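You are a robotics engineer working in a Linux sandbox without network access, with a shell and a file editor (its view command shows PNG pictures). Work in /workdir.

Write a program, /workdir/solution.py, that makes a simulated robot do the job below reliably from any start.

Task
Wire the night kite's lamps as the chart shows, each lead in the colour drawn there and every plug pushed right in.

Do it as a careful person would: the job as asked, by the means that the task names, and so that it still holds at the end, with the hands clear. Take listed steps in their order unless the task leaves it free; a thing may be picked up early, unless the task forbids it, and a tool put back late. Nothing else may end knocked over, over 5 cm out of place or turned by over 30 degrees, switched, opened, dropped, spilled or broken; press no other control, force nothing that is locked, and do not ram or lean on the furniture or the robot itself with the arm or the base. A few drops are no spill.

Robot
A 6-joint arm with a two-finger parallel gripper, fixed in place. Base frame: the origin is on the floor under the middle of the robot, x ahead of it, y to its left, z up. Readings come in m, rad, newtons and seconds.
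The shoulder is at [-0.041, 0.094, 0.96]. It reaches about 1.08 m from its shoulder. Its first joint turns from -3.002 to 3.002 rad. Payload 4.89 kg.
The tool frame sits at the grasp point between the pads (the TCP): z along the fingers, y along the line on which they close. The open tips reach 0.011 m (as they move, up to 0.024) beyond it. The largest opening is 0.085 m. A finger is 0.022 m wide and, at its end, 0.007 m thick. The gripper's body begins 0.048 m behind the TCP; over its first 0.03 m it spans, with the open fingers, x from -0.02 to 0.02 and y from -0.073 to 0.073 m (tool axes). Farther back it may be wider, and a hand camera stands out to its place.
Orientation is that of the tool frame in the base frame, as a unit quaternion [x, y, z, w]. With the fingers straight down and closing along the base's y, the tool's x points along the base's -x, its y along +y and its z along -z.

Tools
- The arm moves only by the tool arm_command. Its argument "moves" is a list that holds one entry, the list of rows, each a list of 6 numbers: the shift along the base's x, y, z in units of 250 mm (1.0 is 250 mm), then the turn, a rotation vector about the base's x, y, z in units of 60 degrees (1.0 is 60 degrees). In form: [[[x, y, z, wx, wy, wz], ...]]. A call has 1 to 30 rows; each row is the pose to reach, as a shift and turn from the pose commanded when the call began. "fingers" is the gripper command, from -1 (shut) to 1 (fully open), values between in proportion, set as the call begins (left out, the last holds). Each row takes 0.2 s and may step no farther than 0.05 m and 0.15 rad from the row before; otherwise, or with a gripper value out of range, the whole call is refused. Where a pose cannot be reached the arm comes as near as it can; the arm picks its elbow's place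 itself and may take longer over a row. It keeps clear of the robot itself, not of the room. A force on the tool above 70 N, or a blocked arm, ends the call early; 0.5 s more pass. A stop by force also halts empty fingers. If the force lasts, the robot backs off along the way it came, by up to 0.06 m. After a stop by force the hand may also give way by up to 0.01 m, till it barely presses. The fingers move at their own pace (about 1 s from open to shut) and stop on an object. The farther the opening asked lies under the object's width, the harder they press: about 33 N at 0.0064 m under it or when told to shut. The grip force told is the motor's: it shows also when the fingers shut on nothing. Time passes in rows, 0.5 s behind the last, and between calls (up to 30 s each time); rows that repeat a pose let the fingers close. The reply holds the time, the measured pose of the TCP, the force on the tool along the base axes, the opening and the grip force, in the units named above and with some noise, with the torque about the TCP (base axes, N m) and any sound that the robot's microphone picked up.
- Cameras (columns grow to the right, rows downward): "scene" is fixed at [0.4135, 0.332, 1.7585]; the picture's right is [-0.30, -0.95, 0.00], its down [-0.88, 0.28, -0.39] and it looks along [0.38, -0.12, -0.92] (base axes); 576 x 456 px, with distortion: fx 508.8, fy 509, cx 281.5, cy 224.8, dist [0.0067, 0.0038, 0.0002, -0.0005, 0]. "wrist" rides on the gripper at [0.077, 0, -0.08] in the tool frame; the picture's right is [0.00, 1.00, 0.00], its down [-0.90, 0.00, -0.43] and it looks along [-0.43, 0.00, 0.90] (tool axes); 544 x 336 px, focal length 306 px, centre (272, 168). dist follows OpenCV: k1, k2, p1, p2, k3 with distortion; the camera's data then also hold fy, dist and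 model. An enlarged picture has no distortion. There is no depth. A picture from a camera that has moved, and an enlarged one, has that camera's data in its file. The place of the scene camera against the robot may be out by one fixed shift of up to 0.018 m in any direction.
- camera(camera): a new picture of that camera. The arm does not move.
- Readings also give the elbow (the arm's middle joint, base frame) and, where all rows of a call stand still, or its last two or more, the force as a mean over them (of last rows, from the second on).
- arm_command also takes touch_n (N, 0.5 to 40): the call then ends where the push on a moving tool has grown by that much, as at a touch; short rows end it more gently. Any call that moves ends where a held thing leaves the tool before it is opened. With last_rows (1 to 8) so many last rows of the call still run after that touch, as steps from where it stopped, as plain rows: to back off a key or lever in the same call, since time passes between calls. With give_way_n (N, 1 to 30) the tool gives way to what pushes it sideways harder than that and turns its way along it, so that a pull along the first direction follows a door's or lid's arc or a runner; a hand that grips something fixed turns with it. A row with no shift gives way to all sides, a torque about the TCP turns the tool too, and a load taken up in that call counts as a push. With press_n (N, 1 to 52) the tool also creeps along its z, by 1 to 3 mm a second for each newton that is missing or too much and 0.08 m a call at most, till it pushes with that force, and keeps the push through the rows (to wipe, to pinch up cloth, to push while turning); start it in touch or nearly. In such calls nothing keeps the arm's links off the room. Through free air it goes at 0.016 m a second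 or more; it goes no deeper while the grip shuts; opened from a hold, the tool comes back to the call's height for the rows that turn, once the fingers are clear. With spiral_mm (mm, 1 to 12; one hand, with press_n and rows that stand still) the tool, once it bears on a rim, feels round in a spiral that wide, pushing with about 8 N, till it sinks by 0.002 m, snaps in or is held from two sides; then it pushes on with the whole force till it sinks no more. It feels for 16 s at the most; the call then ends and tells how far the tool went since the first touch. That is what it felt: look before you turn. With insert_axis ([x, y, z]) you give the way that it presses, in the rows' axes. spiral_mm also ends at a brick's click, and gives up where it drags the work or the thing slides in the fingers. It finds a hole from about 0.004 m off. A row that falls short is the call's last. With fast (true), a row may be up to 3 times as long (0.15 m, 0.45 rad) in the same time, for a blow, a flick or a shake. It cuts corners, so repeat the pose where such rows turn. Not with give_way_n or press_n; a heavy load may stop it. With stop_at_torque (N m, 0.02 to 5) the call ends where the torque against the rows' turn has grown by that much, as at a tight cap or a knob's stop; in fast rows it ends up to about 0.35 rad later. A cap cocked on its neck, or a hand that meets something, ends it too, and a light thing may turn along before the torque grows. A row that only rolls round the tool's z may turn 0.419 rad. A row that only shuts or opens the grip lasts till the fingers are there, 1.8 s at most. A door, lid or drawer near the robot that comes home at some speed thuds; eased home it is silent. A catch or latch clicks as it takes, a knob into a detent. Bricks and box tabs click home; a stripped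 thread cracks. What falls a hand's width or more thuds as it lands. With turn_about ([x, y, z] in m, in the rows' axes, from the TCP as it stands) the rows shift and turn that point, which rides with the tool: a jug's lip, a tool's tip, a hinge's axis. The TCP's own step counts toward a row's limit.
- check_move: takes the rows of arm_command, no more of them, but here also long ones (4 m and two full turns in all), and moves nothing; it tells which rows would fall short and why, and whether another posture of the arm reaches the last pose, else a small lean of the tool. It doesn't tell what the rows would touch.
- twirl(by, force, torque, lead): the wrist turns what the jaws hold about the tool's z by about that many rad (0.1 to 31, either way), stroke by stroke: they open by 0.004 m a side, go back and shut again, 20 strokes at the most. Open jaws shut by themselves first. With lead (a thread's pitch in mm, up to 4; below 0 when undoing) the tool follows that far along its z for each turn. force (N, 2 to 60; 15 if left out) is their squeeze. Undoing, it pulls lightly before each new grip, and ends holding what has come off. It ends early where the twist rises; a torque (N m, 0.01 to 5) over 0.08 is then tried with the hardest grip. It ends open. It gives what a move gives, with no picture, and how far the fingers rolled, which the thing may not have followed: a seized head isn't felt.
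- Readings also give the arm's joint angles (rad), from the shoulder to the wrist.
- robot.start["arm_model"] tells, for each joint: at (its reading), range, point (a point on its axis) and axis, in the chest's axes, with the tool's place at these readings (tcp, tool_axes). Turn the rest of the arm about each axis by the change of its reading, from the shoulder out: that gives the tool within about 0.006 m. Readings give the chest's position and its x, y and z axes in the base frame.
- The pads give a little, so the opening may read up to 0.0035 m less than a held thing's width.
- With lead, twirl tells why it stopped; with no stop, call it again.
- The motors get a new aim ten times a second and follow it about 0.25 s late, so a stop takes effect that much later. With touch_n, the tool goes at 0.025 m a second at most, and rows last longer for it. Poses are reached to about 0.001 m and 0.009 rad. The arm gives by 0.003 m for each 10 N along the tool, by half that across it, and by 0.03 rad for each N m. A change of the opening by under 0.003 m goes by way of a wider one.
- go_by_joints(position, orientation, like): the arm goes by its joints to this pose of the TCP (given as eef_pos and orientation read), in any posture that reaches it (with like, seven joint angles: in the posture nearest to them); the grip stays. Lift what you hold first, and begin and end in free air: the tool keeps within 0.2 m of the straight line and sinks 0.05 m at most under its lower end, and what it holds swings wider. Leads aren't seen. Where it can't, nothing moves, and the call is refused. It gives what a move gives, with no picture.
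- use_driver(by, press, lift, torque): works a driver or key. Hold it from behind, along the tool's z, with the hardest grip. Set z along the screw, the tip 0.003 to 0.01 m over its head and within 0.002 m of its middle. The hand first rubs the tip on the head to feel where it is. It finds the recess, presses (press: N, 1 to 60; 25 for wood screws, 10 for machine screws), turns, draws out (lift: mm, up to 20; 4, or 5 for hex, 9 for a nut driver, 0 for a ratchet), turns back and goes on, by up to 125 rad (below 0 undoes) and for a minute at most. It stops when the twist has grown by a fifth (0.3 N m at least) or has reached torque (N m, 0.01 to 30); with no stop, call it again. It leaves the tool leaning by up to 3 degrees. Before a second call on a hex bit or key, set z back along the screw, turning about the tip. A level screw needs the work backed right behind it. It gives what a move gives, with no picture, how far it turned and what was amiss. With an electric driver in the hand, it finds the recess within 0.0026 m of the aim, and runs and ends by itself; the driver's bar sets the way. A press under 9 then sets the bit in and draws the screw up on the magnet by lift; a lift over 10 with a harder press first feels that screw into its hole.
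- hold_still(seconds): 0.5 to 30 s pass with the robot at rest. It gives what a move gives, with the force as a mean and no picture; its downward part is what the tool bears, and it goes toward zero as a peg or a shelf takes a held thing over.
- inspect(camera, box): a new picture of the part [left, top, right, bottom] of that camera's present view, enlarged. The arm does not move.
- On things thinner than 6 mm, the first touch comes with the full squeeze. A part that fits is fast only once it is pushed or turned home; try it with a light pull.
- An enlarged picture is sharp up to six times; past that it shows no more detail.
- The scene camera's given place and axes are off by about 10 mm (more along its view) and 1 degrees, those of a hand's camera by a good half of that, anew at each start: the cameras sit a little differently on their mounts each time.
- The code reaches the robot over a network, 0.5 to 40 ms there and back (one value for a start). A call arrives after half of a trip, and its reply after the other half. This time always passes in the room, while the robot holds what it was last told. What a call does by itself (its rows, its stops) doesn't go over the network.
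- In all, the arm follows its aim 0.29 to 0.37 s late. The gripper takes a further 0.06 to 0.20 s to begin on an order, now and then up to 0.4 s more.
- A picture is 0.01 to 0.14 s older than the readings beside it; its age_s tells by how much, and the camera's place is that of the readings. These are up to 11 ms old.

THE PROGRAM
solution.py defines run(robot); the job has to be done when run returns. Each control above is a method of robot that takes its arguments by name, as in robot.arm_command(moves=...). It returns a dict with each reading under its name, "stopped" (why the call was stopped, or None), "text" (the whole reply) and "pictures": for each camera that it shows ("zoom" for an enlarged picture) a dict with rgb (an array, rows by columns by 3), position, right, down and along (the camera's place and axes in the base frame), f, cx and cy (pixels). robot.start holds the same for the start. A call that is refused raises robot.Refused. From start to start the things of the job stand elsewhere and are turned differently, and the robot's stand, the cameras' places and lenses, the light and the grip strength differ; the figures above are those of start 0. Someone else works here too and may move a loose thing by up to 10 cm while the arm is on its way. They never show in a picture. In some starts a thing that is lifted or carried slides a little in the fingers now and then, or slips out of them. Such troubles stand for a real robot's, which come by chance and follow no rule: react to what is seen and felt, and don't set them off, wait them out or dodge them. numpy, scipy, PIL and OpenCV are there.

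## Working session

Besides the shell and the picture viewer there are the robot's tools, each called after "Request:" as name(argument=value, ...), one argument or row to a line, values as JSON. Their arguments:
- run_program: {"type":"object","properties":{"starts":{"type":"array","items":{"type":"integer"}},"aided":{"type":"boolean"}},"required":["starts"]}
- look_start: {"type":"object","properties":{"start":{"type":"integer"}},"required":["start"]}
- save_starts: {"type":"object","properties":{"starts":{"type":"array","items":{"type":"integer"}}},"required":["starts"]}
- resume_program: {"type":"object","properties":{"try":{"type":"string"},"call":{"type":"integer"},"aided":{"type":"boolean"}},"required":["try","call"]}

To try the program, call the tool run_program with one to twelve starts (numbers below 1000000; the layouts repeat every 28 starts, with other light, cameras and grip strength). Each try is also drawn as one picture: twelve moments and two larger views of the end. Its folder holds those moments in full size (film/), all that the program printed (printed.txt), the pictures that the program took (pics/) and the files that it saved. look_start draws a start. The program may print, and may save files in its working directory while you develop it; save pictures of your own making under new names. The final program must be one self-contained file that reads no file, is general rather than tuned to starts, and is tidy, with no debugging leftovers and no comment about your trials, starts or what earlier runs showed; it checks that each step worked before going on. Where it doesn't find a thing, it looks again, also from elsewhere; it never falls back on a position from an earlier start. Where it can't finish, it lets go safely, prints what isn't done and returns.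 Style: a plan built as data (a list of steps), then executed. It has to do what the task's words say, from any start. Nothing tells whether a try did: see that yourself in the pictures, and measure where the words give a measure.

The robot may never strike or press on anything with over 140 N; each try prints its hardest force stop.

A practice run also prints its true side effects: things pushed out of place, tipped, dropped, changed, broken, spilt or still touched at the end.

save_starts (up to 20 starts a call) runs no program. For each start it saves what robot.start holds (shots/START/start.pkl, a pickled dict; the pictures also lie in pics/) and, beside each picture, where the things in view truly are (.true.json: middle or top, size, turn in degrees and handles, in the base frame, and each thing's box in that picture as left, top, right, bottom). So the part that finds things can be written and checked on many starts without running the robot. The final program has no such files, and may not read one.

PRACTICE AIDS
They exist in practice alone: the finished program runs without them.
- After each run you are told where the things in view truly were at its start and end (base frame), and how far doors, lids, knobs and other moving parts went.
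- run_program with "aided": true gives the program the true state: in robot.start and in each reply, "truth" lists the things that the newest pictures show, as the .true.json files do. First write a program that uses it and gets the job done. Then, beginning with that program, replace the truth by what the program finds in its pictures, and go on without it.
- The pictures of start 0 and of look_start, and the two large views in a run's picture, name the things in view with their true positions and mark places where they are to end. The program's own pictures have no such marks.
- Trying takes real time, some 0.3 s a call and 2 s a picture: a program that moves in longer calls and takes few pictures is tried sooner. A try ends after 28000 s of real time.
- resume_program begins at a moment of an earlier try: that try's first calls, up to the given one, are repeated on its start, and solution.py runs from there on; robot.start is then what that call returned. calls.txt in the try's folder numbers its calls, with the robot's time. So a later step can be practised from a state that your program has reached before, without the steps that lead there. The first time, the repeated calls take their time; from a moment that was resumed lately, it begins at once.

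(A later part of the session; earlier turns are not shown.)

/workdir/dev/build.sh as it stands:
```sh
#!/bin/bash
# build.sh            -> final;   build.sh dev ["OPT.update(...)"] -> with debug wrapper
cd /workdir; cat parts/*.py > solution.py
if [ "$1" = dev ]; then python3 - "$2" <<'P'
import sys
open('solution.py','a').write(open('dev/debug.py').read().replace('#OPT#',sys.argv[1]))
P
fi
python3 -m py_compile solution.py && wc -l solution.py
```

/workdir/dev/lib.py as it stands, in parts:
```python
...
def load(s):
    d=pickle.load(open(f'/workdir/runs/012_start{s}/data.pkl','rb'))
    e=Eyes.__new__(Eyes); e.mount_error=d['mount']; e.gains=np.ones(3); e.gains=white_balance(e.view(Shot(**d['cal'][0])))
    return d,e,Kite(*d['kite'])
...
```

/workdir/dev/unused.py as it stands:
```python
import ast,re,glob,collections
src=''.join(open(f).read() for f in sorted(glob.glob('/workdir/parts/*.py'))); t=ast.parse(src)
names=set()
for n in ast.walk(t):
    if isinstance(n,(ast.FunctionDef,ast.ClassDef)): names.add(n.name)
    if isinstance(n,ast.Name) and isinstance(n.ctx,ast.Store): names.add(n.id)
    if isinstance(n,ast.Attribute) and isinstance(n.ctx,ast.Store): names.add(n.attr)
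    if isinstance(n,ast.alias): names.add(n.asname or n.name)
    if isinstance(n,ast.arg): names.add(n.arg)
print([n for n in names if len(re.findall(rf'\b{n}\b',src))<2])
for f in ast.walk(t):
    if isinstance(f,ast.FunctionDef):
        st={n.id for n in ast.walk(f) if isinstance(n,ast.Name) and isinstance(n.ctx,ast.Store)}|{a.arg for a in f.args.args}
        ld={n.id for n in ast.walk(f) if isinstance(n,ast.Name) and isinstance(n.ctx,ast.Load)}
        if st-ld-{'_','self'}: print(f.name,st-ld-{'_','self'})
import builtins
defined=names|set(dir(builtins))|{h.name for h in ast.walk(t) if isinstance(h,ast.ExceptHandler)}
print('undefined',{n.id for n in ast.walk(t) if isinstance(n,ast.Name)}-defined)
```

```bash
cd /workdir; cat parts/40_world.py parts/45_planning.py
```

```text
# ---------------------------------------------------------------- what stands on the table, as maps of heights

CELL = 0.002
MAP_X, MAP_Y = np.arange(-0.26, 0.56, CELL), np.arange(-0.68, 0.68, CELL)
PLAN = plane_grid(MAP_X, MAP_Y, 0)[..., :2]
SEATED_HEIGHT = BOX_HEIGHT + BODY_HALF
ARCH_HEIGHT, HOOK_HEIGHT, PROUD = 0.11, 0.085, 0.0007
NO_LOAD = np.zeros((0, 3))


def cell_at(x, y):
    return tuple(np.int32((values - marks[0]) / CELL + 0.5).clip(0, len(marks) - 1)
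                 for values, marks in ((x, MAP_X), (y, MAP_Y)))


def distance_to_segment(points, start, end):
    start, way = np.asarray(start)[:2], (np.asarray(end) - start)[:2]
    share = np.clip((points[..., :2] - start) @ way / max(way @ way, 1e-12), 0, 1)
    return np.linalg.norm(points[..., :2] - start - share[..., None] * way, axis=-1)


def kite_heights():
    x, y = PLAN[..., 0], PLAN[..., 1]
    parts = [0.0012 * cv2.fillPoly(np.zeros(x.shape, np.uint8), [np.int32((SAIL - PLAN[0, 0])[:, ::-1] / CELL)], 1)]
    parts += [0.006 * (distance_to_segment(PLAN, SAIL[0], tip) < 0.004) for tip in SAIL[1:]]
    parts += [0.014 * (distance_to_segment(PLAN, *clamp) < 0.0095) for clamp in CLAMPS]
    parts += [BOX_HEIGHT * ((x > x0) & (x < x1) & (y > y0) & (y < y1)) for x0, x1, y0, y1 in BOXES]
    for lamp in LAMPS:
        dome = LAMP_RADIUS ** 2 - flat_distance(PLAN, lamp) ** 2
        parts.append((BOX_HEIGHT + np.sqrt(np.abs(dome))) * (dome > 0))
    return np.max(parts, 0).astype(np.float32)


def grown(heights, cells):
    """The map with all that stands up made wider and higher."""
    return cv2.dilate(heights + cells * CELL * np.float32(heights > 0.002), disc(cells))


class Obstacles:
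    """Tells what it costs to put the hand somewhere: nothing in free air, endless in something solid."""

    def __init__(self, kite, solid, cables, arches, hooks):
        prices, layers = zip((np.inf, np.maximum(solid, 0.0005)), (4, grown(solid, 1)), (2, grown(solid, 2)),
                             (0.7, grown(solid, 5)), (5, cables), (1.5, cv2.dilate(cables, disc(2))),
                             (2, arches), (0.7, cv2.blur(arches, (41, 41)) * 1.3), (3, hooks), (8, 0.8 * hooks))
        self.kite, self.prices, self.layers = kite, np.array(prices), np.stack(layers, -1)
        self.ceiling = self.layers.max(-1)

    def depths(self, points):
        """How deep the points reach into each layer."""
        x, y, z = rot_z(-self.kite.yaw) @ (points.T - self.kite.origin[:, None])
        rows, columns = cell_at(x, y)
        low = np.flatnonzero(z < self.ceiling[rows, columns])
        return (self.layers[rows[low], columns[low]] - z[low, None]).max(0, initial=0)

    def cost(self, pose, opening, load=NO_LOAD):
        """The load is given as offsets from the TCP, along the base's axes."""
        joints = joints_for(*pose)
        if joints is None:
            return np.inf
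        wrist = np.array(arm_points(joints)[1:4])[:, None] + JOINT_SHELL
        points = np.vstack([pose[0] + hand_points(round(opening, 3)) @ pose[1].T, pose[0] + load, *wrist])
        strain = 2 * ramp(joints[2], 0.6, JOINT_LOW[2]) + 2 * ramp(abs(joints[5]), 2.7, JOINT_HIGH[5])
        return self.prices[self.depths(points) > 0].sum() + strain


class World:
    """The kite, the chart, the loose leads as last seen, and the plugs that have been put in."""

    def __init__(self, kite):
        self.kite, self.grid = kite, kite.to_base(plane_grid(MAP_X, MAP_Y, 0))
        self.fittings = kite_heights()
        self.chart = np.zeros_like(self.fittings)
        self.table = np.zeros(self.fittings.shape, bool)
        self.loose = {colour: np.zeros(self.fittings.shape, bool) for colour in COLOURS}
        self.plugged, self.arches, self.trailing = {}, set(), {}

    def cell(self, points):
        local = self.kite.to_kite(points)
        return cell_at(local[..., 0], local[..., 1])

    def seated(self, socket, colour):
        return Plug(colour, self.kite.socket(socket) + BODY_HALF * UP, -UP)

    def other_end(self, socket):
        """The socket in which the other plug of this socket's lead is, or None."""
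        return next((ends[ends[0] == socket] for ends in self.arches if socket in ends), None)

    def note_pulled_out(self, socket):
        """The socket is empty again; its plug should be somewhere near."""
        plug = Plug(self.plugged.pop(socket), self.kite.socket(socket), heading(0))
        self.trailing.pop(socket, None)
        if anchor := self.other_end(socket):
            self.arches -= {(anchor, socket), (socket, anchor)}
            self.trailing[anchor] = plug

    def has_lookalike(self, view, point):
        """Whether a label, a lamp, a clamp or a plug that is in shows at the point, and might pass for a loose plug."""
        lamps = [(*lamp, BOX_HEIGHT + 0.004) for lamp in LAMPS]
        clamps = [(*spot, 0.012) for clamp in CLAMPS for spot in np.linspace(*clamp, 3)]
        fixed = self.kite.to_base(lamps + clamps + [(*SOCKETS[socket], SEATED_HEIGHT) for socket in self.plugged])
        pixel = view.project(point)
        return (np.linalg.norm(view.project(fixed) - pixel, axis=1).min() < 11
                or self.fittings[self.cell(view.on_plane(pixel, self.kite.table + BOX_HEIGHT))] > 0.02)

    def may_trail(self, anchor, plug):
        """Whether a cable from the socket would reach to the plug."""
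        return flat_distance(plug.at(-PLUG_HALF), self.kite.socket(anchor)) < LEAD_SPAN[plug.colour] - 0.04

    def may_lie(self, plug):
        """Whether a loose plug could be there: not within the kite's fittings, the chart or a plug that is in."""
        cell = self.cell(plug.centre)
        return (plug.centre[2] - self.kite.table > max(self.fittings[cell], self.chart[cell]) + 0.003
                and all(flat_distance(plug.centre, self.kite.socket(socket)) > 0.009 for socket in self.plugged))

    def note_table(self, view):
        """Marks the table's bare top; holes in the wood's colour are things that lie on it."""
        wood = view.sample(colour_map(view, "wood"), self.grid) > 0.5
        self.table = cv2.morphologyEx(np.uint8(wood), cv2.MORPH_CLOSE, disc(10)).astype(bool) & (self.chart == 0)

    def note_leads(self, views):
        """Marks what all the views show lying on the table or the sail."""
        points = self.grid + 0.004 * UP
        seen = np.all([view.sees(points) for view in views], 0)
        ground = (self.table | (self.fittings > 0)) & (cv2.dilate(self.fittings, disc(2)) < 0.01)
        for colour in COLOURS:
            shows = np.uint8([view.sample(colour_map(view, colour), points) > 0.3 for view in views])
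            found = shows[0].astype(bool) & np.all([cv2.dilate(other, disc(2)) for other in shows], 0)
            self.loose[colour] = np.where(seen, found & ground, self.loose[colour])

    def lead_of(self, plug):
        """The cells of the plug's lead, also beyond other leads that cross it."""
        everything = cv2.dilate(np.uint8(sum(self.loose.values()) > 0), disc(2))
        labels = ndimage.label(everything)[0]
        return (labels == labels[self.cell(plug.centre)]) & self.loose[plug.colour]

    def lies_free(self, plug, others):
        """Whether the lead shows unbroken from this plug to another."""
        labels = ndimage.label(self.loose[plug.colour], np.ones((3, 3)))[0]
        own = labels[self.cell(plug.centre)]
        return any(labels[self.cell(other.centre)] == own for other in others if other is not plug)

    def cable_spots(self, colour):
        """Straight pieces of the loose cables of one colour, each given as a plug that might lie there."""
        cells = cv2.erode(np.uint8(self.table | (self.fittings > 0)), disc(4)) * self.loose[colour]
        labels = ndimage.label(cv2.dilate(cells, disc(3)))[0] * cells
        points, spots = self.grid[(labels > 0) & (np.bincount(labels.ravel())[labels] > 100)], []
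        for socket in [socket for socket, plugged in self.plugged.items() if plugged == colour]:
            reach = LEAD_SPAN[colour] * (1 if socket in self.trailing else 0.43)
            points = points[flat_distance(points, self.kite.socket(socket)) > reach]
        for point in points:
            piece = points[flat_distance(points, point) < 0.014]
            if len(piece) > 12 and all(flat_distance(point, spot.centre) > 0.009 for spot in spots):
                spreads, ways = np.linalg.eigh(np.cov(piece[:, :2].T))
                if spreads[0] < 0.0025 ** 2 and spreads[1] > 0.0065 ** 2:
                    spots.append(Plug(colour, piece.mean(0) + PLUG_RADIUS * UP, np.r_[ways[:, 1], 0]))
        return spots

    def forget(self, colour, cells):
        self.loose[colour] &= ~cells

    def obstacles(self, target=None, also_plugged=(), left_out=None):
        """The target plug is no obstacle to the hand that goes for it."""
        loose = np.uint8(sum(self.loose.values()) > 0)
        if target is not None:
            loose[distance_to_segment(self.grid, target.at(-0.022), target.at(0.018)) < 0.0105] = 0
        solid = np.max([self.fittings, self.chart, 0.0135 * cv2.morphologyEx(loose, cv2.MORPH_OPEN, disc(2))], 0)
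        apart = np.full(solid.shape, np.inf)
        for socket in {*self.plugged, *also_plugged} - {left_out}:
            apart = np.minimum(apart, flat_distance(PLAN, SOCKETS[socket]))
        solid = np.maximum(solid, (SEATED_HEIGHT + BODY_HALF) * (apart < 0.007) + 0.015 * (apart < 0.004))
        hooks = HOOK_HEIGHT * (apart < 0.012)
        return Obstacles(self.kite, *np.float32([solid, 0.0045 * loose, self.cables_aloft(), hooks]))

    def cables_aloft(self):
        """About how high the cables of the plugs that are in may stand."""
        heights = np.zeros_like(self.fittings)
        for socket, plug in self.trailing.items():
            near = distance_to_segment(self.grid, self.kite.socket(socket), plug.centre) < 0.02
            heights[near] = HOOK_HEIGHT * ramp(flat_distance(self.grid[near], plug.centre), 0.06, 0.16)
        for ends in self.arches:
            heights[distance_to_segment(PLAN, *(SOCKETS[end] for end in ends)) < 0.025] = ARCH_HEIGHT
        return heights


# ---------------------------------------------------------------- choosing grasps and ways

GRIP_AT, HELD_OPENING, RELEASE_OPENING = -0.0055, 0.013, 0.021
ON_PLUG, ON_CABLE = (0.0105, 0.0142), (0.0007, 0.009)
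STAND_OFF, HOVER, DRAG, SLACK, HOOK, SWING_RADIUS = 0.05, 0.017, 0.02, 0.012, 0.027, 0.065
ROW_SHIFT, ROW_TURN, ROWS_PER_CALL = 0.045, 0.135, 30
TUG = 4


def straight(start, end):
    """A leg, that is the pose as a function of progress, along a straight line."""
    turn = turn_between(start[1], end[1])
    return lambda s: (start[0] + s * (end[0] - start[0]), rotation(s * turn) @ start[1])


def swept(start, end):
    """A leg on which all joints turn evenly."""
    first, last = joints_for(*start, strict=False), joints_for(*end, strict=False)
    slip = start[0] - tool_pose(first)[0]

    def pose(s):
        position, axes = tool_pose(first + s * (last - first))
        return position + (1 - s) * slip, axes
    return pose


def rows_along(leg, pace=1.0, smooth=False):
    """Poses along a leg, each within one row's step of the one before.

    Smooth rows start and end slowly, and come to rest wherever a call will have to end.
    """
    marks = np.linspace(0, 1, 25)
    poses = [leg(s) for s in marks]
    steps = [max(np.linalg.norm(b[0] - a[0]) / ROW_SHIFT, np.linalg.norm(turn_between(a[1], b[1])) / ROW_TURN, 1e-6)
             for a, b in zip(poses, poses[1:])]
    travelled = np.r_[0, np.cumsum(steps)]
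    least = travelled[-1] / pace
    if smooth:
        parts = int(np.ceil(1.6 * least / (ROWS_PER_CALL - 4)))
        count = int(np.ceil(1.6 * least / parts)) + 2
        eased = (1 - np.cos(np.pi * np.arange(1, count + 1) / count)) / 2
        shares = (np.arange(parts)[:, None] + eased).ravel() / parts
    else:
        shares = np.arange(1, np.ceil(least) + 1) / np.ceil(least)
    return [leg(s) for s in np.interp(shares * travelled[-1], travelled, marks)]


def backed_off(pose, distance=STAND_OFF):
    return pose[0] - distance * pose[1][:, 2], pose[1]


def shifted(pose, shift):
    return pose[0] + shift, pose[1]


def raised(pose, level):
    """The pose lifted to a level at least, and drawn in as far as the arm needs it."""
    position, inward = np.r_[pose[0][:2], max(pose[0][2], level)], -heading(bearing(pose[0] - SHOULDER))
    for pull in np.arange(0, 0.4, 0.01):
        if joints_for(position + pull * inward, pose[1], strict=False)[2] > 0.45:
            break
    return position + pull * inward, pose[1]


def detours(kite, start, goal):
    """Lists of poses to go by: none, higher and higher ones, then along the table's near edge."""
    yield []
    for level in kite.table + np.array([0.16, 0.3, 0.43]):
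        up, down = raised(start, level), raised(goal, level)
        yield from ([down], [up], [up, down])
    sides = kite.to_kite([start[0], goal[0]])[:, 1]
    for shares in ([0.5], [0.15, 0.85]):
        lane = [(kite.to_base([-0.12, np.interp(s, [0, 1], sides), 0]), swept(start, goal)(s)[1]) for s in shares]
        yield [raised(pose, kite.table + 0.38) for pose in (start, *lane, goal)]


def route(obstacles, start, goal, opening, load=NO_LOAD, **style):
    """The cheapest of a few ways between two poses, as rows."""
    best, found = np.inf, None
    for vias in detours(obstacles.kite, start, goal):
        stops = [start, *vias, goal]
        rows = [row for a, b in zip(stops, stops[1:]) for row in rows_along(swept(a, b), **style)]
        cost = 0.3 * len(rows) + sum(obstacles.cost(row, opening, load) for row in rows[1:-1])
        if cost < best:
            best, found = cost, rows
        if best < 0.3 * len(rows) + 1:
            break
    if found is None:
        raise Trouble("there is no free way for the hand")
    return found


@dataclass
class Grasp:
    pose: tuple
    opening: float
    held: Plug
    cost: float


def grasp_of(plug, slant, skew, roll, depth, flip):
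    """The tool's pose, and the plug as it will then be held; the fingers slant towards the pin."""
    normal = rotation(roll * plug.axis) @ plug.normal()
    along = rotation(skew * normal) @ plug.axis
    z, x = np.cos(slant) * along - np.sin(slant) * normal, np.sin(slant) * along + np.cos(slant) * normal
    side, upright = np.copysign(1, np.cos(slant)), ramp(np.sin(slant), 0.77, 0.99)
    grip_at = side * GRIP_AT * (1 - upright)
    corner = plug.at(grip_at) - depth * normal - side * FINGER_HALF_WIDTH * upright * along
    pose = corner - FINGER_TIP * z + side * FINGER_HALF_WIDTH * x, np.array([flip * x, flip * np.cross(z, x), z]).T
    return pose, Plug(plug.colour, plug.at(grip_at) - grip_at * along, along).in_frame(pose)


def grasp_choices(plug, to_insert):
    """Ways to grasp a plug, with what speaks against each, the best first."""
    slants, flips, widest_skew = [(40, 0), (45, 0.3), (35, 1), (49, 1.5)], [(1, 0)], 30
    if not to_insert:
        slants = [(90 + lean, abs(lean) / 30) for lean in (0, 15, -15, 30, -30, 40, -40, 50, -50, 55, -55)]
        flips, widest_skew = [(1, 0), (-1, 0)], 40
    skews, rolls = [(skew, abs(skew) / 10) for skew in range(-widest_skew, widest_skew + 1, 10)], [(0, 0)]
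    if abs(plug.axis[2]) > 0.75:
        skews, rolls = [(0, 0)], [(roll, 0) for roll in range(0, 360, 15)]
    depths, gaps = [(0.0053, 0), (0.004, 1.5), (0.0028, 4)], [(0.025, 0), (0.02, 1.2), (0.017, 4)]
    return sorted((sum(price for _, price in choices), [value for value, _ in choices])
                  for choices in product(slants, skews, rolls, depths, gaps, flips))


def choose_grasp(obstacles, plug, to_insert=True, then=lambda pose, held: 0, limit=np.inf):
    """The cheapest grasp under the limit, or None; then tells the cost of going on from a grasp."""
    best = None
    for price, (slant, skew, roll, depth, gap, flip) in grasp_choices(plug, to_insert):
        if price >= limit:
            break
        pose, held = grasp_of(plug, *np.radians([slant, skew, roll]), depth, flip)
        opening = gap + abs(skew) * 0.0004
        for distance, weight in ((0, 1), (0.015, 0.33), (STAND_OFF, 0.33)):
            price += weight * obstacles.cost(backed_off(pose, distance), opening) if price < limit else 0
        price += obstacles.cost(pose, HELD_OPENING) / 4 if price < limit else 0
        price += then(pose, held) if price < limit else 0
        if price < limit:
            best, limit = Grasp(pose, opening, held, price), price
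    return best


def choose_any_grasp(obstacles, plug):
    """A grasp or None, and whether it holds the plug as it must be held for plugging in."""
    fitting = choose_grasp(obstacles, plug, limit=14)
    return fitting or choose_grasp(obstacles, plug, to_insert=False, limit=30), fitting is not None


def choose_cable_grasp(world, spots):
    """The best of the spots on a cable, and its grasp: near a plug, the other plug will come to lie apart."""
    obstacles, best, limit = world.obstacles(), None, 30
    for spot in spots:
        bodies = world.grid[cv2.erode(np.uint8(world.loose[spot.colour]), disc(2)) > 0]
        price = 100 * abs(flat_distance(bodies, spot.centre).min(initial=0.14) - 0.035)
        grasp = choose_grasp(obstacles, spot, to_insert=False, limit=min(limit - price, 12))
        if grasp:
            best, limit = (spot, grasp), price + grasp.cost
    if best is None:
        raise Trouble("no cable lies so that it can be grasped")
    return best


def seat_pose(held, seated, yaw):
    """The tool's pose that puts the held plug home, the fingers pointing along yaw."""
    axes = hand(0, -np.radians(40))
    axes = rot_z(yaw) @ aligning(axes @ held.axis, -UP) @ axes
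    return seated.centre - axes @ held.centre, axes


def seat_costs(obstacles, held, seated):
    """What each yaw of the hand costs at a socket."""
    costs = {}
    for yaw in np.radians(np.arange(-130, 131, 10)):
        pose = seat_pose(held, seated, yaw)
        there, leaving = (obstacles.cost(place, RELEASE_OPENING) for place in (pose, backed_off(pose)))
        costs[yaw] = there + leaving / 2 + abs(yaw) / 2
    return costs


def choose_yaw(costs, cable_way):
    """Cost and yaw: the fingers should point the way the cable goes, or it may loop round them."""
    return min((cost + 18 * ramp(abs(wrap(yaw - cable_way)), 0.6, 2.2) ** 2, yaw) for yaw, cost in costs.items())


def landing_distance(colour):
    """How far from the socket the other plug comes to lie when a lead is drawn over the table."""
    return LEAD_SPAN[colour] - 0.067


def hanging_tip(held, axes):
    """From the held plug's middle to the pin of the other one, when the lead hangs free."""
    axis = axes @ held.axis
    lean = heading(bearing(-axis - 0.3 * axes[:, 0]))
    return HOOK * lean - PLUG_HALF * axis * [1, 1, 0] - (LEAD_SPAN[held.colour] - 0.007 - 0.052 * max(-axis[2], 0)) * UP


def hanging_points(held, axes):
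    tip = axes @ held.centre + hanging_tip(held, axes)
    return np.array([tip + rise * UP + 0.015 * heading(a) for rise in (0, 0.05, 0.1) for a in (0, 2.1, 4.2)])


def strip_costs(world):
    """A function that tells what speaks against drawing a plug along a strip of the table."""
    rooms = [cv2.distanceTransform(np.uint8(cells), cv2.DIST_L2, 3) * CELL
             for cells in (world.table & (world.fittings == 0), sum(world.loose.values()) == 0)]

    def cost(start, end):
        room, free = (apart[world.cell(np.linspace(start, end, 24))] for apart in rooms)
        return (30 * ramp(room, 0.012, 0).mean() + 3 * ramp(room.min(), 0.03, 0.005)
                + 14 * ramp(free, 0.03, 0.005).mean() + 4 * ramp(free.min(), 0.02, 0.005))
    return cost


def skim(obstacles, held, line, axes):
    """Rows along a line, lifted so that they only sink and the hand and its plug clear all; None if blocked."""
    points = np.vstack([hand_points(HELD_OPENING), held.at(BODY_HALF), held.at(PLUG_HALF)]) @ axes.T
    lifts = np.array([obstacles.depths(position + points)[2] for position in line])
    heights = np.maximum.accumulate((line[:, 2] + np.maximum(lifts, np.r_[0, lifts[:-1]]))[::-1])[::-1]
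    rows = [(np.r_[position[:2], height], axes) for position, height in zip(line, heights)]
    return rows + rows_along(straight(rows[-1], (line[-1], axes)), 0.3) if lifts.max() < 0.07 else None


def within_reach(rows):
    return all(joints_for(*row) is not None for row in rows)


def drape(obstacles, held, goal, way, distance, slack=0.0):
    """Rows that set a hanging lead down and draw it to the goal, so that it trails the given way; None if blocked.

    To leave slack in the cable, they draw it that much too far and come back.
    """
    offset = goal[1] @ held.centre
    touch = goal[0] + offset + (distance + PLUG_HALF + DRAG) * heading(way)
    top = np.r_[touch[:2], obstacles.kite.table] - hanging_tip(held, goal[1]) - offset
    line = np.linspace(top, goal[0] - slack * heading(way), 17)
    line = np.vstack([line, np.linspace(line[-1], goal[0], 3 if slack else 0)])
    rows = within_reach([(top + 0.03 * UP, goal[1])]) and skim(obstacles, held, line, goal[1])
    rows = rows and [shifted(rows[0], rise * UP) for rise in (0.03, 0.022, 0.011)] + rows
    return rows if rows and within_reach(rows) else None


def orbit(held, start, goal, anchor):
    """A leg that takes a tethered plug up, round its lead's other end and down, and the angle of that swing.

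    The other end stays in front of the fingers, and the cable nearly straight, so that it can't sag and catch.
    """
    first, last = held.placed(start).centre - anchor, held.placed(goal).centre - anchor
    turning = swept(start, goal)
    yaws = np.unwrap([bearing(turning(s)[1][:, 1]) for s in np.linspace(0, 1, 21)])
    swing = yaws[-1] - yaws[0] + wrap(bearing(last) - bearing(first) - yaws[-1] + yaws[0])
    radii = [np.hypot(*first[:2]), SWING_RADIUS, SWING_RADIUS, np.hypot(*last[:2])]

    def pose(s):
        axes, out = turning(ramp(s, 0.15, 0.8))[1], np.interp(s, [0.03, 0.3, 0.72, 0.88], radii)
        tether = LEAD_SPAN[held.colour] - 0.072 - 0.035 * max(-(axes @ held.axis)[2], 0)
        level = np.sqrt(max(tether ** 2 - out ** 2, 0.05 ** 2))
        height = np.interp(s, [0, 0.2, 0.82, 1], [first[2], level, level, last[2]])
        centre = anchor + out * heading(bearing(first) + swing * ramp(s, 0.2, 0.8)) + height * UP
        return centre - axes @ held.centre, axes
    return pose, swing


def covers_socket(world, anchor, way):
    """Whether a cable that is swung round its anchor passes over a free socket beside it, and so may stay there."""
    free = np.array([world.kite.socket(name) for name in SOCKETS if name not in world.plugged])
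    beside = free[abs(flat_distance(free, anchor) - 0.025) < 0.015]
    return any((distance_to_segment(beside, anchor, point) < 0.008).any() for point in way)


def finish(obstacles, world, anchor, socket, pose, held, costs):
    """Cost, yaw and rows for taking a tethered plug from its grasp to just over its socket."""
    seated, anchor = world.seated(socket, held.colour), world.seated(anchor, held.colour).centre
    cost, yaw = choose_yaw(costs, bearing(anchor - seated.centre))
    leg, swing = orbit(held, pose, shifted(seat_pose(held, seated, yaw), HOVER * UP), anchor)
    rows = rows_along(leg, 0.7, smooth=True)
    worst = max(obstacles.cost(row, HELD_OPENING) for row in rows[3:-3]) if within_reach(rows) else np.inf
    cost += abs(swing) + 15 * covers_socket(world, anchor, [held.placed(row).centre for row in rows])
    return cost + min(worst, 4) / 2 if np.isfinite(worst) else np.inf, yaw, rows


def choose_onward_grasp(obstacles, world, anchor, socket, plug):
    """The grasp of a tethered plug from which it is best taken on to its socket, or None."""
    costs = seat_costs(obstacles, usual_grasp(plug)[1], world.seated(socket, plug.colour))
    least = choose_yaw(costs, bearing(world.kite.socket(anchor) - world.kite.socket(socket)))[0]
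    return choose_grasp(obstacles, plug, limit=45 - least,
                        then=lambda pose, held: finish(obstacles, world, anchor, socket, pose, held, costs)[0] - least)


@dataclass
class Layout:
    """Which socket gets the first plug, at which yaw of the hand, and where the other plug is to lie meanwhile."""
    first: str
    second: str
    yaw: float
    trailing: Plug
    cost: float
    rows: list = None


def choose_layout(world, held, ends, tried):
    """The layout that makes both plugs easiest to put in, or None; it shuns spots that have been tried."""
    colour, strip_cost, before, options = held.colour, strip_costs(world), world.obstacles(), []
    aloft = cv2.blur(world.cables_aloft(), (21, 21))
    for first, second in (ends, ends[::-1]):
        after, seated = world.obstacles(also_plugged=[first]), world.seated(first, colour)
        first_costs = seat_costs(before, held, seated)
        second_costs = seat_costs(after, held, world.seated(second, colour))
        least = choose_yaw(second_costs, bearing(seated.centre - world.kite.socket(second)))[0]
        for way in np.radians(np.arange(-180, 180, 7.5)):
            spot = np.r_[seated.centre[:2], world.kite.table + PLUG_RADIUS] + landing_distance(colour) * heading(way)
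            trailing = Plug(colour, spot, heading(way))
            cost, yaw = choose_yaw(first_costs, way)
            cost += strip_cost(trailing.at(-0.03), trailing.at(PLUG_HALF + DRAG))
            cost += 10 * sum(flat_distance(spot, earlier) < 0.07 for earlier in tried)
            cost += 80 * aloft[world.cell(np.linspace(seated.centre + 0.03 * trailing.axis, spot, 20))].mean()
            options.append((cost + least, Layout(first, second, yaw, trailing, cost), after, second_costs))
    best, limit = None, 80
    for bound, layout, after, second_costs in sorted(options, key=lambda option: option[0]):
        if bound >= limit - 1:
            break
        goal = shifted(seat_pose(held, world.seated(layout.first, colour), layout.yaw), HOVER * UP)
        layout.rows = drape(before, held, goal, bearing(layout.trailing.axis), landing_distance(colour), SLACK)
        if not layout.rows or np.isinf(before.cost(layout.rows[0], HELD_OPENING, hanging_points(held, goal[1]))):
            continue
        layout.cost += 60 * (layout.rows[16][0][2] - goal[0][2] - 0.03)
        grasp = choose_grasp(after, layout.trailing, limit=min(limit - bound, 14))
        if grasp:
            onward = finish(after, world, layout.first, layout.second, grasp.pose, grasp.held, second_costs)[0]
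            layout.cost += grasp.cost + onward
            if layout.cost < limit:
                best, limit = layout, layout.cost
    return best


def usual_grasp(plug):
    return grasp_of(plug, np.radians(40), 0, 0, 0.0053, 1)


def choose_strip(world, held, pose):
    """Rows that lay a lead out on a free strip of the table, where its trailing plug is easy to take; or None."""
    strip_cost, obstacles, options = strip_costs(world), world.obstacles(), []
    lying, span = held.placed(pose), LEAD_SPAN[held.colour] - 0.012
    for x, y in product(np.arange(-0.15, 0.16, 0.03), np.arange(-0.54, 0.55, 0.03)):
        end = world.kite.to_base([x, y, PLUG_RADIUS + 0.003])
        if not world.table[world.cell(end)]:
            continue
        for off in np.radians([-45, -30, -15, 0, 15, 30, 45]):
            way = bearing(end - SHOULDER) + off
            trailing = Plug(held.colour, end + span * heading(way) - 0.003 * UP, heading(way))
            cost = strip_cost(end - 0.03 * trailing.axis, trailing.at(PLUG_HALF + DRAG + 0.01))
            options.append((cost + abs(abs(off) - 0.4) + 2 * flat_distance(end, lying.centre), end, way, trailing))
    flat = aligning(lying.axis, heading(bearing(lying.axis))) @ pose[1]
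    for cost, end, way, trailing in sorted(options, key=lambda option: option[0]):
        if cost > 20:
            break
        if obstacles.cost(usual_grasp(trailing)[0], 0.025) > 6.5:
            continue
        for turn in np.radians([0, 30, -30, 60, -60]):
            axes = rot_z(way + np.pi + turn - bearing(lying.axis)) @ flat
            goal = end - axes @ held.centre, axes
            rows = obstacles.cost(goal, 0.03) < 4 and drape(obstacles, held, goal, way, span)
            if rows and np.isfinite(obstacles.cost(rows[0], HELD_OPENING, hanging_points(held, axes))):
                if choose_grasp(obstacles, trailing, limit=5):
                    return rows
                break
    return None
```

```bash
cd /workdir; python - <<'EOF'
import pickle,numpy as np
from scipy.spatial.transform import Rotation
out=set()
for s in range(28):
    d=pickle.load(open(f'shots/{s}/start.pkl','rb'))
    p=d['pictures']['wrist']; R=Rotation.from_quat(d['orientation']).as_matrix()
    ch=[v for k,v in d.items() if 'chest' in k and 'pos' in k][0]
    out.add((tuple(np.round(ch,2)),tuple(np.round((np.array(p['position'])-d['eef_pos'])@R,2)+0),tuple(np.round(np.array(p['along'])@R,2)+0),round(p['f']),p['rgb'].shape))
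for o in out: print(o)
EOF
cat parts/30_plugs.py parts/35_chart.py; dev/build.sh; python dev/unused.py; awk 'length>120' solution.py | wc -l; grep -nE "open\(|pickle|truth|log\(|import os|sleep" solution.py
```

```text
((np.float64(-0.0), np.float64(-0.0), np.float64(0.96)), (np.float64(0.08), np.float64(0.0), np.float64(-0.08)), (np.float64(-0.43), np.float64(0.0), np.float64(0.9)), 306, (336, 544, 3))


# ---------------------------------------------------------------- leads and their plugs

PLUG_RADIUS, BODY_HALF, PLUG_HALF, CABLE_RADIUS = 0.0065, 0.013, 0.023, 0.0018
COLOURS = ("red", "yellow", "white", "green")
LEAD_SPAN = {"red": 0.237, "yellow": 0.25, "white": 0.265, "green": 0.217}
FREE, SURE = 20.0, 50000.0
LYING_FLAT = (FREE, FREE, SURE, FREE, SURE)
WOOD = np.array([160.0, 121.0, 74.0])


@dataclass
class Plug:
    """The middle of a plug's body and the direction in which its pin points."""
    colour: str
    centre: np.ndarray
    axis: np.ndarray
    match: float = 1.0

    def at(self, distance):
        return self.centre + distance * self.axis

    def normal(self, above=UP):
        """The direction square to the plug that is nearest to above."""
        above = above if abs(above @ self.axis) < 0.95 else np.roll(above, 1)
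        return unit(above - (above @ self.axis) * self.axis)

    def in_frame(self, pose):
        return Plug(self.colour, (self.centre - pose[0]) @ pose[1], self.axis @ pose[1], self.match)

    def placed(self, pose):
        return Plug(self.colour, pose[0] + pose[1] @ self.centre, pose[1] @ self.axis, self.match)


def white_balance(view):
    """Gains that give the table's wood its usual colour."""
    rgb = view.rgb.reshape(-1, 3).astype(float)
    wood = rgb[(rgb[:, 0] > 1.15 * rgb[:, 1]) & (rgb[:, 1] > 1.3 * rgb[:, 2]) & (rgb[:, 2] > 30)]
    return WOOD / np.median(wood, 0) if len(wood) > 2000 else np.ones(3)


def colour_map(view, colour):
    """For each pixel, from 0 to 1, how much it looks like a lead of that colour, or like wood."""
    if not view.cache:
        r, g, b = np.moveaxis(cv2.GaussianBlur(view.rgb.astype(np.float32), (0, 0), 0.6) * view.gains, 2, 0)
        total, least, most = r + g + b + 12, np.minimum(np.minimum(r, g), b), np.maximum(np.maximum(r, g), b)
        maps = {"red": ramp((r - g) / total, 0.19, 0.34),
                "yellow": ramp((np.minimum(r, g) - b) / total, 0.175, 0.26),
                "white": ramp((most - least) / total, 0.17, 0.08) * ramp(least, 65, 115),
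                "green": ramp((g - np.maximum(r, b)) / total, 0.01, 0.15),
                "wood": ramp((r - b) / total, 0.1, 0.16) * ramp((g - b) / total, 0.04, 0.08)}
        view.cache = {name: (values * (1 - view.hidden)).astype(np.float32) for name, values in maps.items()}
    return view.cache[colour]


def probes():
    """Places along and across a plug (mm) where its colour should and should not show, with weights."""
    groups = [(0.7, [(s, r) for s in (-11, -6, 0, 6, 11) for r in (-4.5, 0, 4.5)]),
              (0.3, [(s, 0) for s in (-16, -19, -22, -25, -28, -31)]),
              (-0.55, [(s, r) for s in (-11, -6, 0, 6, 11) for r in (-9, 9)]),
              (-0.2, [(s, r) for s in (-19, -23, -28) for r in (-6.5, 6.5)]),
              (-0.25, [(16, -5), (16, 5), (20, -5), (20, 5), (26, 0), (29, 0), (32, 0)])]
    return np.array([(s / 1000, r / 1000, weight / len(places)) for weight, places in groups for s, r in places]).T


PROBE_ALONG, PROBE_ACROSS, PROBE_WEIGHT = probes()


def plug_match(view, colour, centres, axes):
    """How well each of many plug poses agrees with the view: about 1 at best."""
    across = np.cross(axes, centres - view.position)
    across /= np.linalg.norm(across, axis=1, keepdims=True) + 1e-9
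    points = centres[:, None] + PROBE_ALONG[:, None] * axes[:, None] + PROBE_ACROSS[:, None] * across[:, None]
    return view.sample(colour_map(view, colour), points) @ PROBE_WEIGHT


def coverage(view, rays, plug, swell):
    """How much of each ray's pixel the plug's coloured parts cover."""
    to_plug = plug.centre - view.position
    cosine = rays @ plug.axis
    sine = np.sqrt(np.maximum(1 - cosine ** 2, 1e-4))
    aside = np.abs(rays @ np.cross(plug.axis, to_plug)) / sine
    along = (cosine * (rays @ to_plug) - plug.axis @ to_plug) / sine ** 2
    soft = max(0.00025, 0.8 * np.linalg.norm(to_plug) / view.focal[0])
    parts = [(0.0, BODY_HALF, PLUG_RADIUS, 1.0), (-0.0155, 0.0025, 0.0039, 1.0), (-0.0205, 0.0025, 0.0031, 1.0),
             (-0.026, 0.004, CABLE_RADIUS, 1.0), (0.0175, 0.005, 0.0026, 0.6 * (plug.colour == "white"))]
    free = 1.0
    for middle, half, radius, strength in parts:
        end = (half - np.abs(along - middle)) * sine + np.abs(cosine) * np.sqrt(np.maximum(radius ** 2 - aside ** 2, 0))
        free = np.minimum(free, 1 - strength * expit((radius + swell - aside) / soft) * expit((end + swell) / soft))
    return 1 - free


def patch_round(view, plug):
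    """Rays round a plug that no finger or other lead blocks, and how much of the plug's colour each one meets."""
    along, across = np.meshgrid(np.linspace(-0.029, 0.024, 54), np.linspace(-0.012, 0.012, 33))
    side = unit(np.cross(plug.axis, plug.centre - view.position))
    points = plug.centre + along[..., None] * plug.axis + across[..., None] * side
    shows = {colour: view.sample(colour_map(view, colour), points) for colour in COLOURS}
    keep = view.sees(points) & (sum(shows[other] for other in COLOURS if other not in (plug.colour, "white")) < 0.3)
    rays = points[keep] - view.position
    return rays / np.linalg.norm(rays, axis=1, keepdims=True), shows[plug.colour][keep]


def fit_plug(views, guess, sureness, above=UP):
    """Fits the plug's outline to the views.

    Sureness weighs the guess: its shift along, sideways and upwards, then its swing sideways and upwards.
    """
    normal = guess.normal(above)
    frame = np.array([guess.axis, np.cross(normal, guess.axis), normal])

    def trial(v):
        return Plug(guess.colour, guess.centre + v[:3] @ frame, unit(guess.axis + v[3:5] @ frame[1:] / PLUG_HALF))

    def drawn(v):
        return np.concatenate([coverage(view, rays, trial(v), v[5]) for view, (rays, _) in zip(views, patches)])

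    def misfit(v):
        return np.r_[drawn(v) - seen, v * [*sureness, 2000]]

    values = np.zeros(6)
    for _ in range(2):
        patches = [patch_round(view, trial(values)) for view in views]
        seen = np.concatenate([shown for _, shown in patches])
        values = least_squares(misfit, values, x_scale=0.001, max_nfev=15, xtol=1e-3).x
    plug, model = trial(values), drawn(values)
    plug.match = np.minimum(model, seen).sum() / max(np.maximum(model, seen).sum(), 400)
    return plug


def blobs(view, colour, grid):
    """The points of a level millimetre grid at which something as thick as a plug shows."""
    shown = view.sample(colour_map(view, colour), grid)
    smooth = cv2.GaussianBlur(shown, (0, 0), 4.5)
    peak = smooth - cv2.GaussianBlur(shown, (0, 0), 15)
    return list(grid[(smooth > 0.45) & (peak > 0.27) & (peak == cv2.dilate(peak, np.ones((15, 15))))])


def search_plug(views, colour, blob, rises=(0.0,), tilts=(0.0,)):
    """The best of many plug poses on the first view's line of sight to the blob."""
    sight = blob - views[0].position
    spots = [blob + sight * rise / sight[2] for rise in rises]
    yaws = np.radians(np.arange(0, 360, 10))
    axes = [heading(yaw) * np.cos(tilt) + UP * np.sin(tilt) for yaw in yaws for tilt in tilts]
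    centres = np.array([spot + shift * axis for spot in spots for axis in axes for shift in (-0.003, 0.0015, 0.006)])
    axes = np.tile(np.repeat(axes, 3, 0), (len(spots), 1))
    match = np.mean([plug_match(view, colour, centres, axes) for view in views], 0)
    best = match.argmax()
    return Plug(colour, centres[best], axes[best], match[best])


def distinct(plugs, least=0.6):
    """The plugs that fit well, each only once."""
    kept = []
    for plug in sorted(plugs, key=lambda plug: -plug.match):
        if plug.match > least and all(np.linalg.norm(plug.centre - other.centre) > 0.011 for other in kept):
            kept.append(plug)
    return kept


def lies_among(plug, others, distance):
    return any(flat_distance(plug.centre, other.centre) < distance for other in others)


def foot_height(view, socket):
    """How far over the socket the lower edge of a plug's body shows, and how clearly."""
    step = 0.0002
    rises, sides = np.arange(-0.004, 0.016, step), bearing(view.position - socket) + np.linspace(-0.9, 0.9, 19)
    points = socket + rises[:, None, None] * UP + PLUG_RADIUS * np.array([heading(side) for side in sides])
    if not view.sees(points).all():
        return 0.0, 0.0
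    light = np.log(view.sample(view.rgb.astype(np.float32), points).max(2) + 12)
    edge = np.quantile(ndimage.gaussian_filter1d(light, 1.5, axis=0, order=1), 0.3, axis=1) * 5
    best = edge.argmax()
    return rises[best], edge[best] - np.abs(edge[best + 8:best + 30]).max(initial=0)


# ---------------------------------------------------------------- the chart

CARD_WIDTH, CARD_HEIGHT, CARD_LEAN = 0.426, 0.304, np.radians(30)
DRAWING_SCALE, DRAWING_ORIGIN = 0.805, 0.124


@dataclass
class Chart:
    """A folded card, placed by the middle of its front foot."""
    foot: np.ndarray
    yaw: float

    def drawn(self, plan):
        """Where points of the kite's plan are drawn on the card."""
        plan = np.asarray(plan, float) * DRAWING_SCALE
        up, left = plan[..., 0] + DRAWING_ORIGIN, plan[..., 1]
        return np.stack([up * np.sin(CARD_LEAN), left, up * np.cos(CARD_LEAN)], -1) @ rot_z(self.yaw).T + self.foot

    def height_at(self, points):
        local = (points - self.foot) @ rot_z(self.yaw)
        half = CARD_HEIGHT * np.sin(CARD_LEAN)
        slope = np.clip(half - np.abs(local[..., 0] - half), 0, None) / np.tan(CARD_LEAN)
        return slope * (np.abs(local[..., 1]) < CARD_WIDTH / 2)


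def find_chart(view, kite):
    """The chart's pose from the pale blue sail that is drawn on it, or None."""
    r, _, b = np.moveaxis(cv2.GaussianBlur(view.rgb.astype(np.float32), (0, 0), 0.7) * view.gains, 2, 0)
    pale = cv2.morphologyEx(np.uint8((b > 1.11 * r) & (b < 1.9 * r) & (r > 70)), cv2.MORPH_CLOSE, np.ones((9, 9)))
    outlines = cv2.findContours(pale, cv2.RETR_EXTERNAL, cv2.CHAIN_APPROX_NONE)[0]
    for outline in sorted(outlines, key=cv2.contourArea, reverse=True)[:3]:
        if cv2.contourArea(outline) < 2000:
            break
        corners = cv2.minEnclosingTriangle(outline.astype(np.float32))[1].reshape(3, 2)

        def misfit(values):
            drawn = view.project(Chart(np.r_[values[:2], kite.table], values[2]).drawn(SAIL))
            return (drawn - corners[np.linalg.norm(drawn[:, None] - corners, axis=2).argmin(1)]).ravel()

        guess = view.on_plane(corners.mean(0), kite.table + 0.09) - 0.05 * heading(kite.yaw)
        fit = least_squares(misfit, [*guess[:2], kite.yaw], x_scale=0.01)
        if np.abs(fit.fun).max() < 0.015 * view.focal[0]:
            return Chart(np.r_[fit.x[:2], kite.table], fit.x[2])
    return None


def read_chart(view, chart):
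    """The drawn leads as (colour, socket, socket), or None if the drawing can't be made out."""
    step, corner = 0.001, np.array([-0.13, -0.25])
    card = chart.drawn(plane_grid(np.arange(corner[0], 0.17, step), np.arange(corner[1], 0.25, step), 0)[..., :2])
    inside = cv2.fillPoly(np.zeros(card.shape[:2], np.uint8), [np.int32((SAIL - corner)[:, ::-1] / step)], 1)
    inks = {colour: view.sample(colour_map(view, colour), card) for colour in COLOURS}
    light = (view.sample(view.rgb.astype(np.float32), card) * view.gains).min(2)
    inks["white"] = ramp(light / np.median(light[inside == 0]), 0.7, 0.9) * cv2.erode(inside, np.ones((7, 7)))
    dots = {name: tuple(np.int32(np.round((place - corner) / step))) for name, place in SOCKETS.items()}
    spots = {colour: cv2.dilate(cv2.GaussianBlur(ink, (0, 0), 2), np.ones((3, 3))) for colour, ink in inks.items()}
    strongest = np.max(list(spots.values()), 0).clip(0.4)
    leads = []
    for colour in COLOURS:
        names = [name for name, dot in dots.items() if spots[colour][dot] >= strongest[dot]]
        for gap in range(1, 10):
            labels = ndimage.label(cv2.dilate(np.uint8(inks[colour] > 0.4), disc(gap)))[0]
            lines = {labels[dots[name]] for name in names}
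            groups = [[name for name in names if labels[dots[name]] == line] for line in lines]
            if all(len(group) == 2 for group in groups):
                leads += [(colour, *group) for group in groups]
                break
    return leads if 2 * len(leads) == len(SOCKETS) else None
1874 solution.py
[]
undefined set()
0
505:    light = np.log(view.sample(view.rgb.astype(np.float32), points).max(2) + 12)
```

```bash
cd /workdir; cp solution.py parts_old/final_v1.py; md5sum solution.py
```

```text
885aba75b774c0ef12491ebf99cbd65d  solution.py
```

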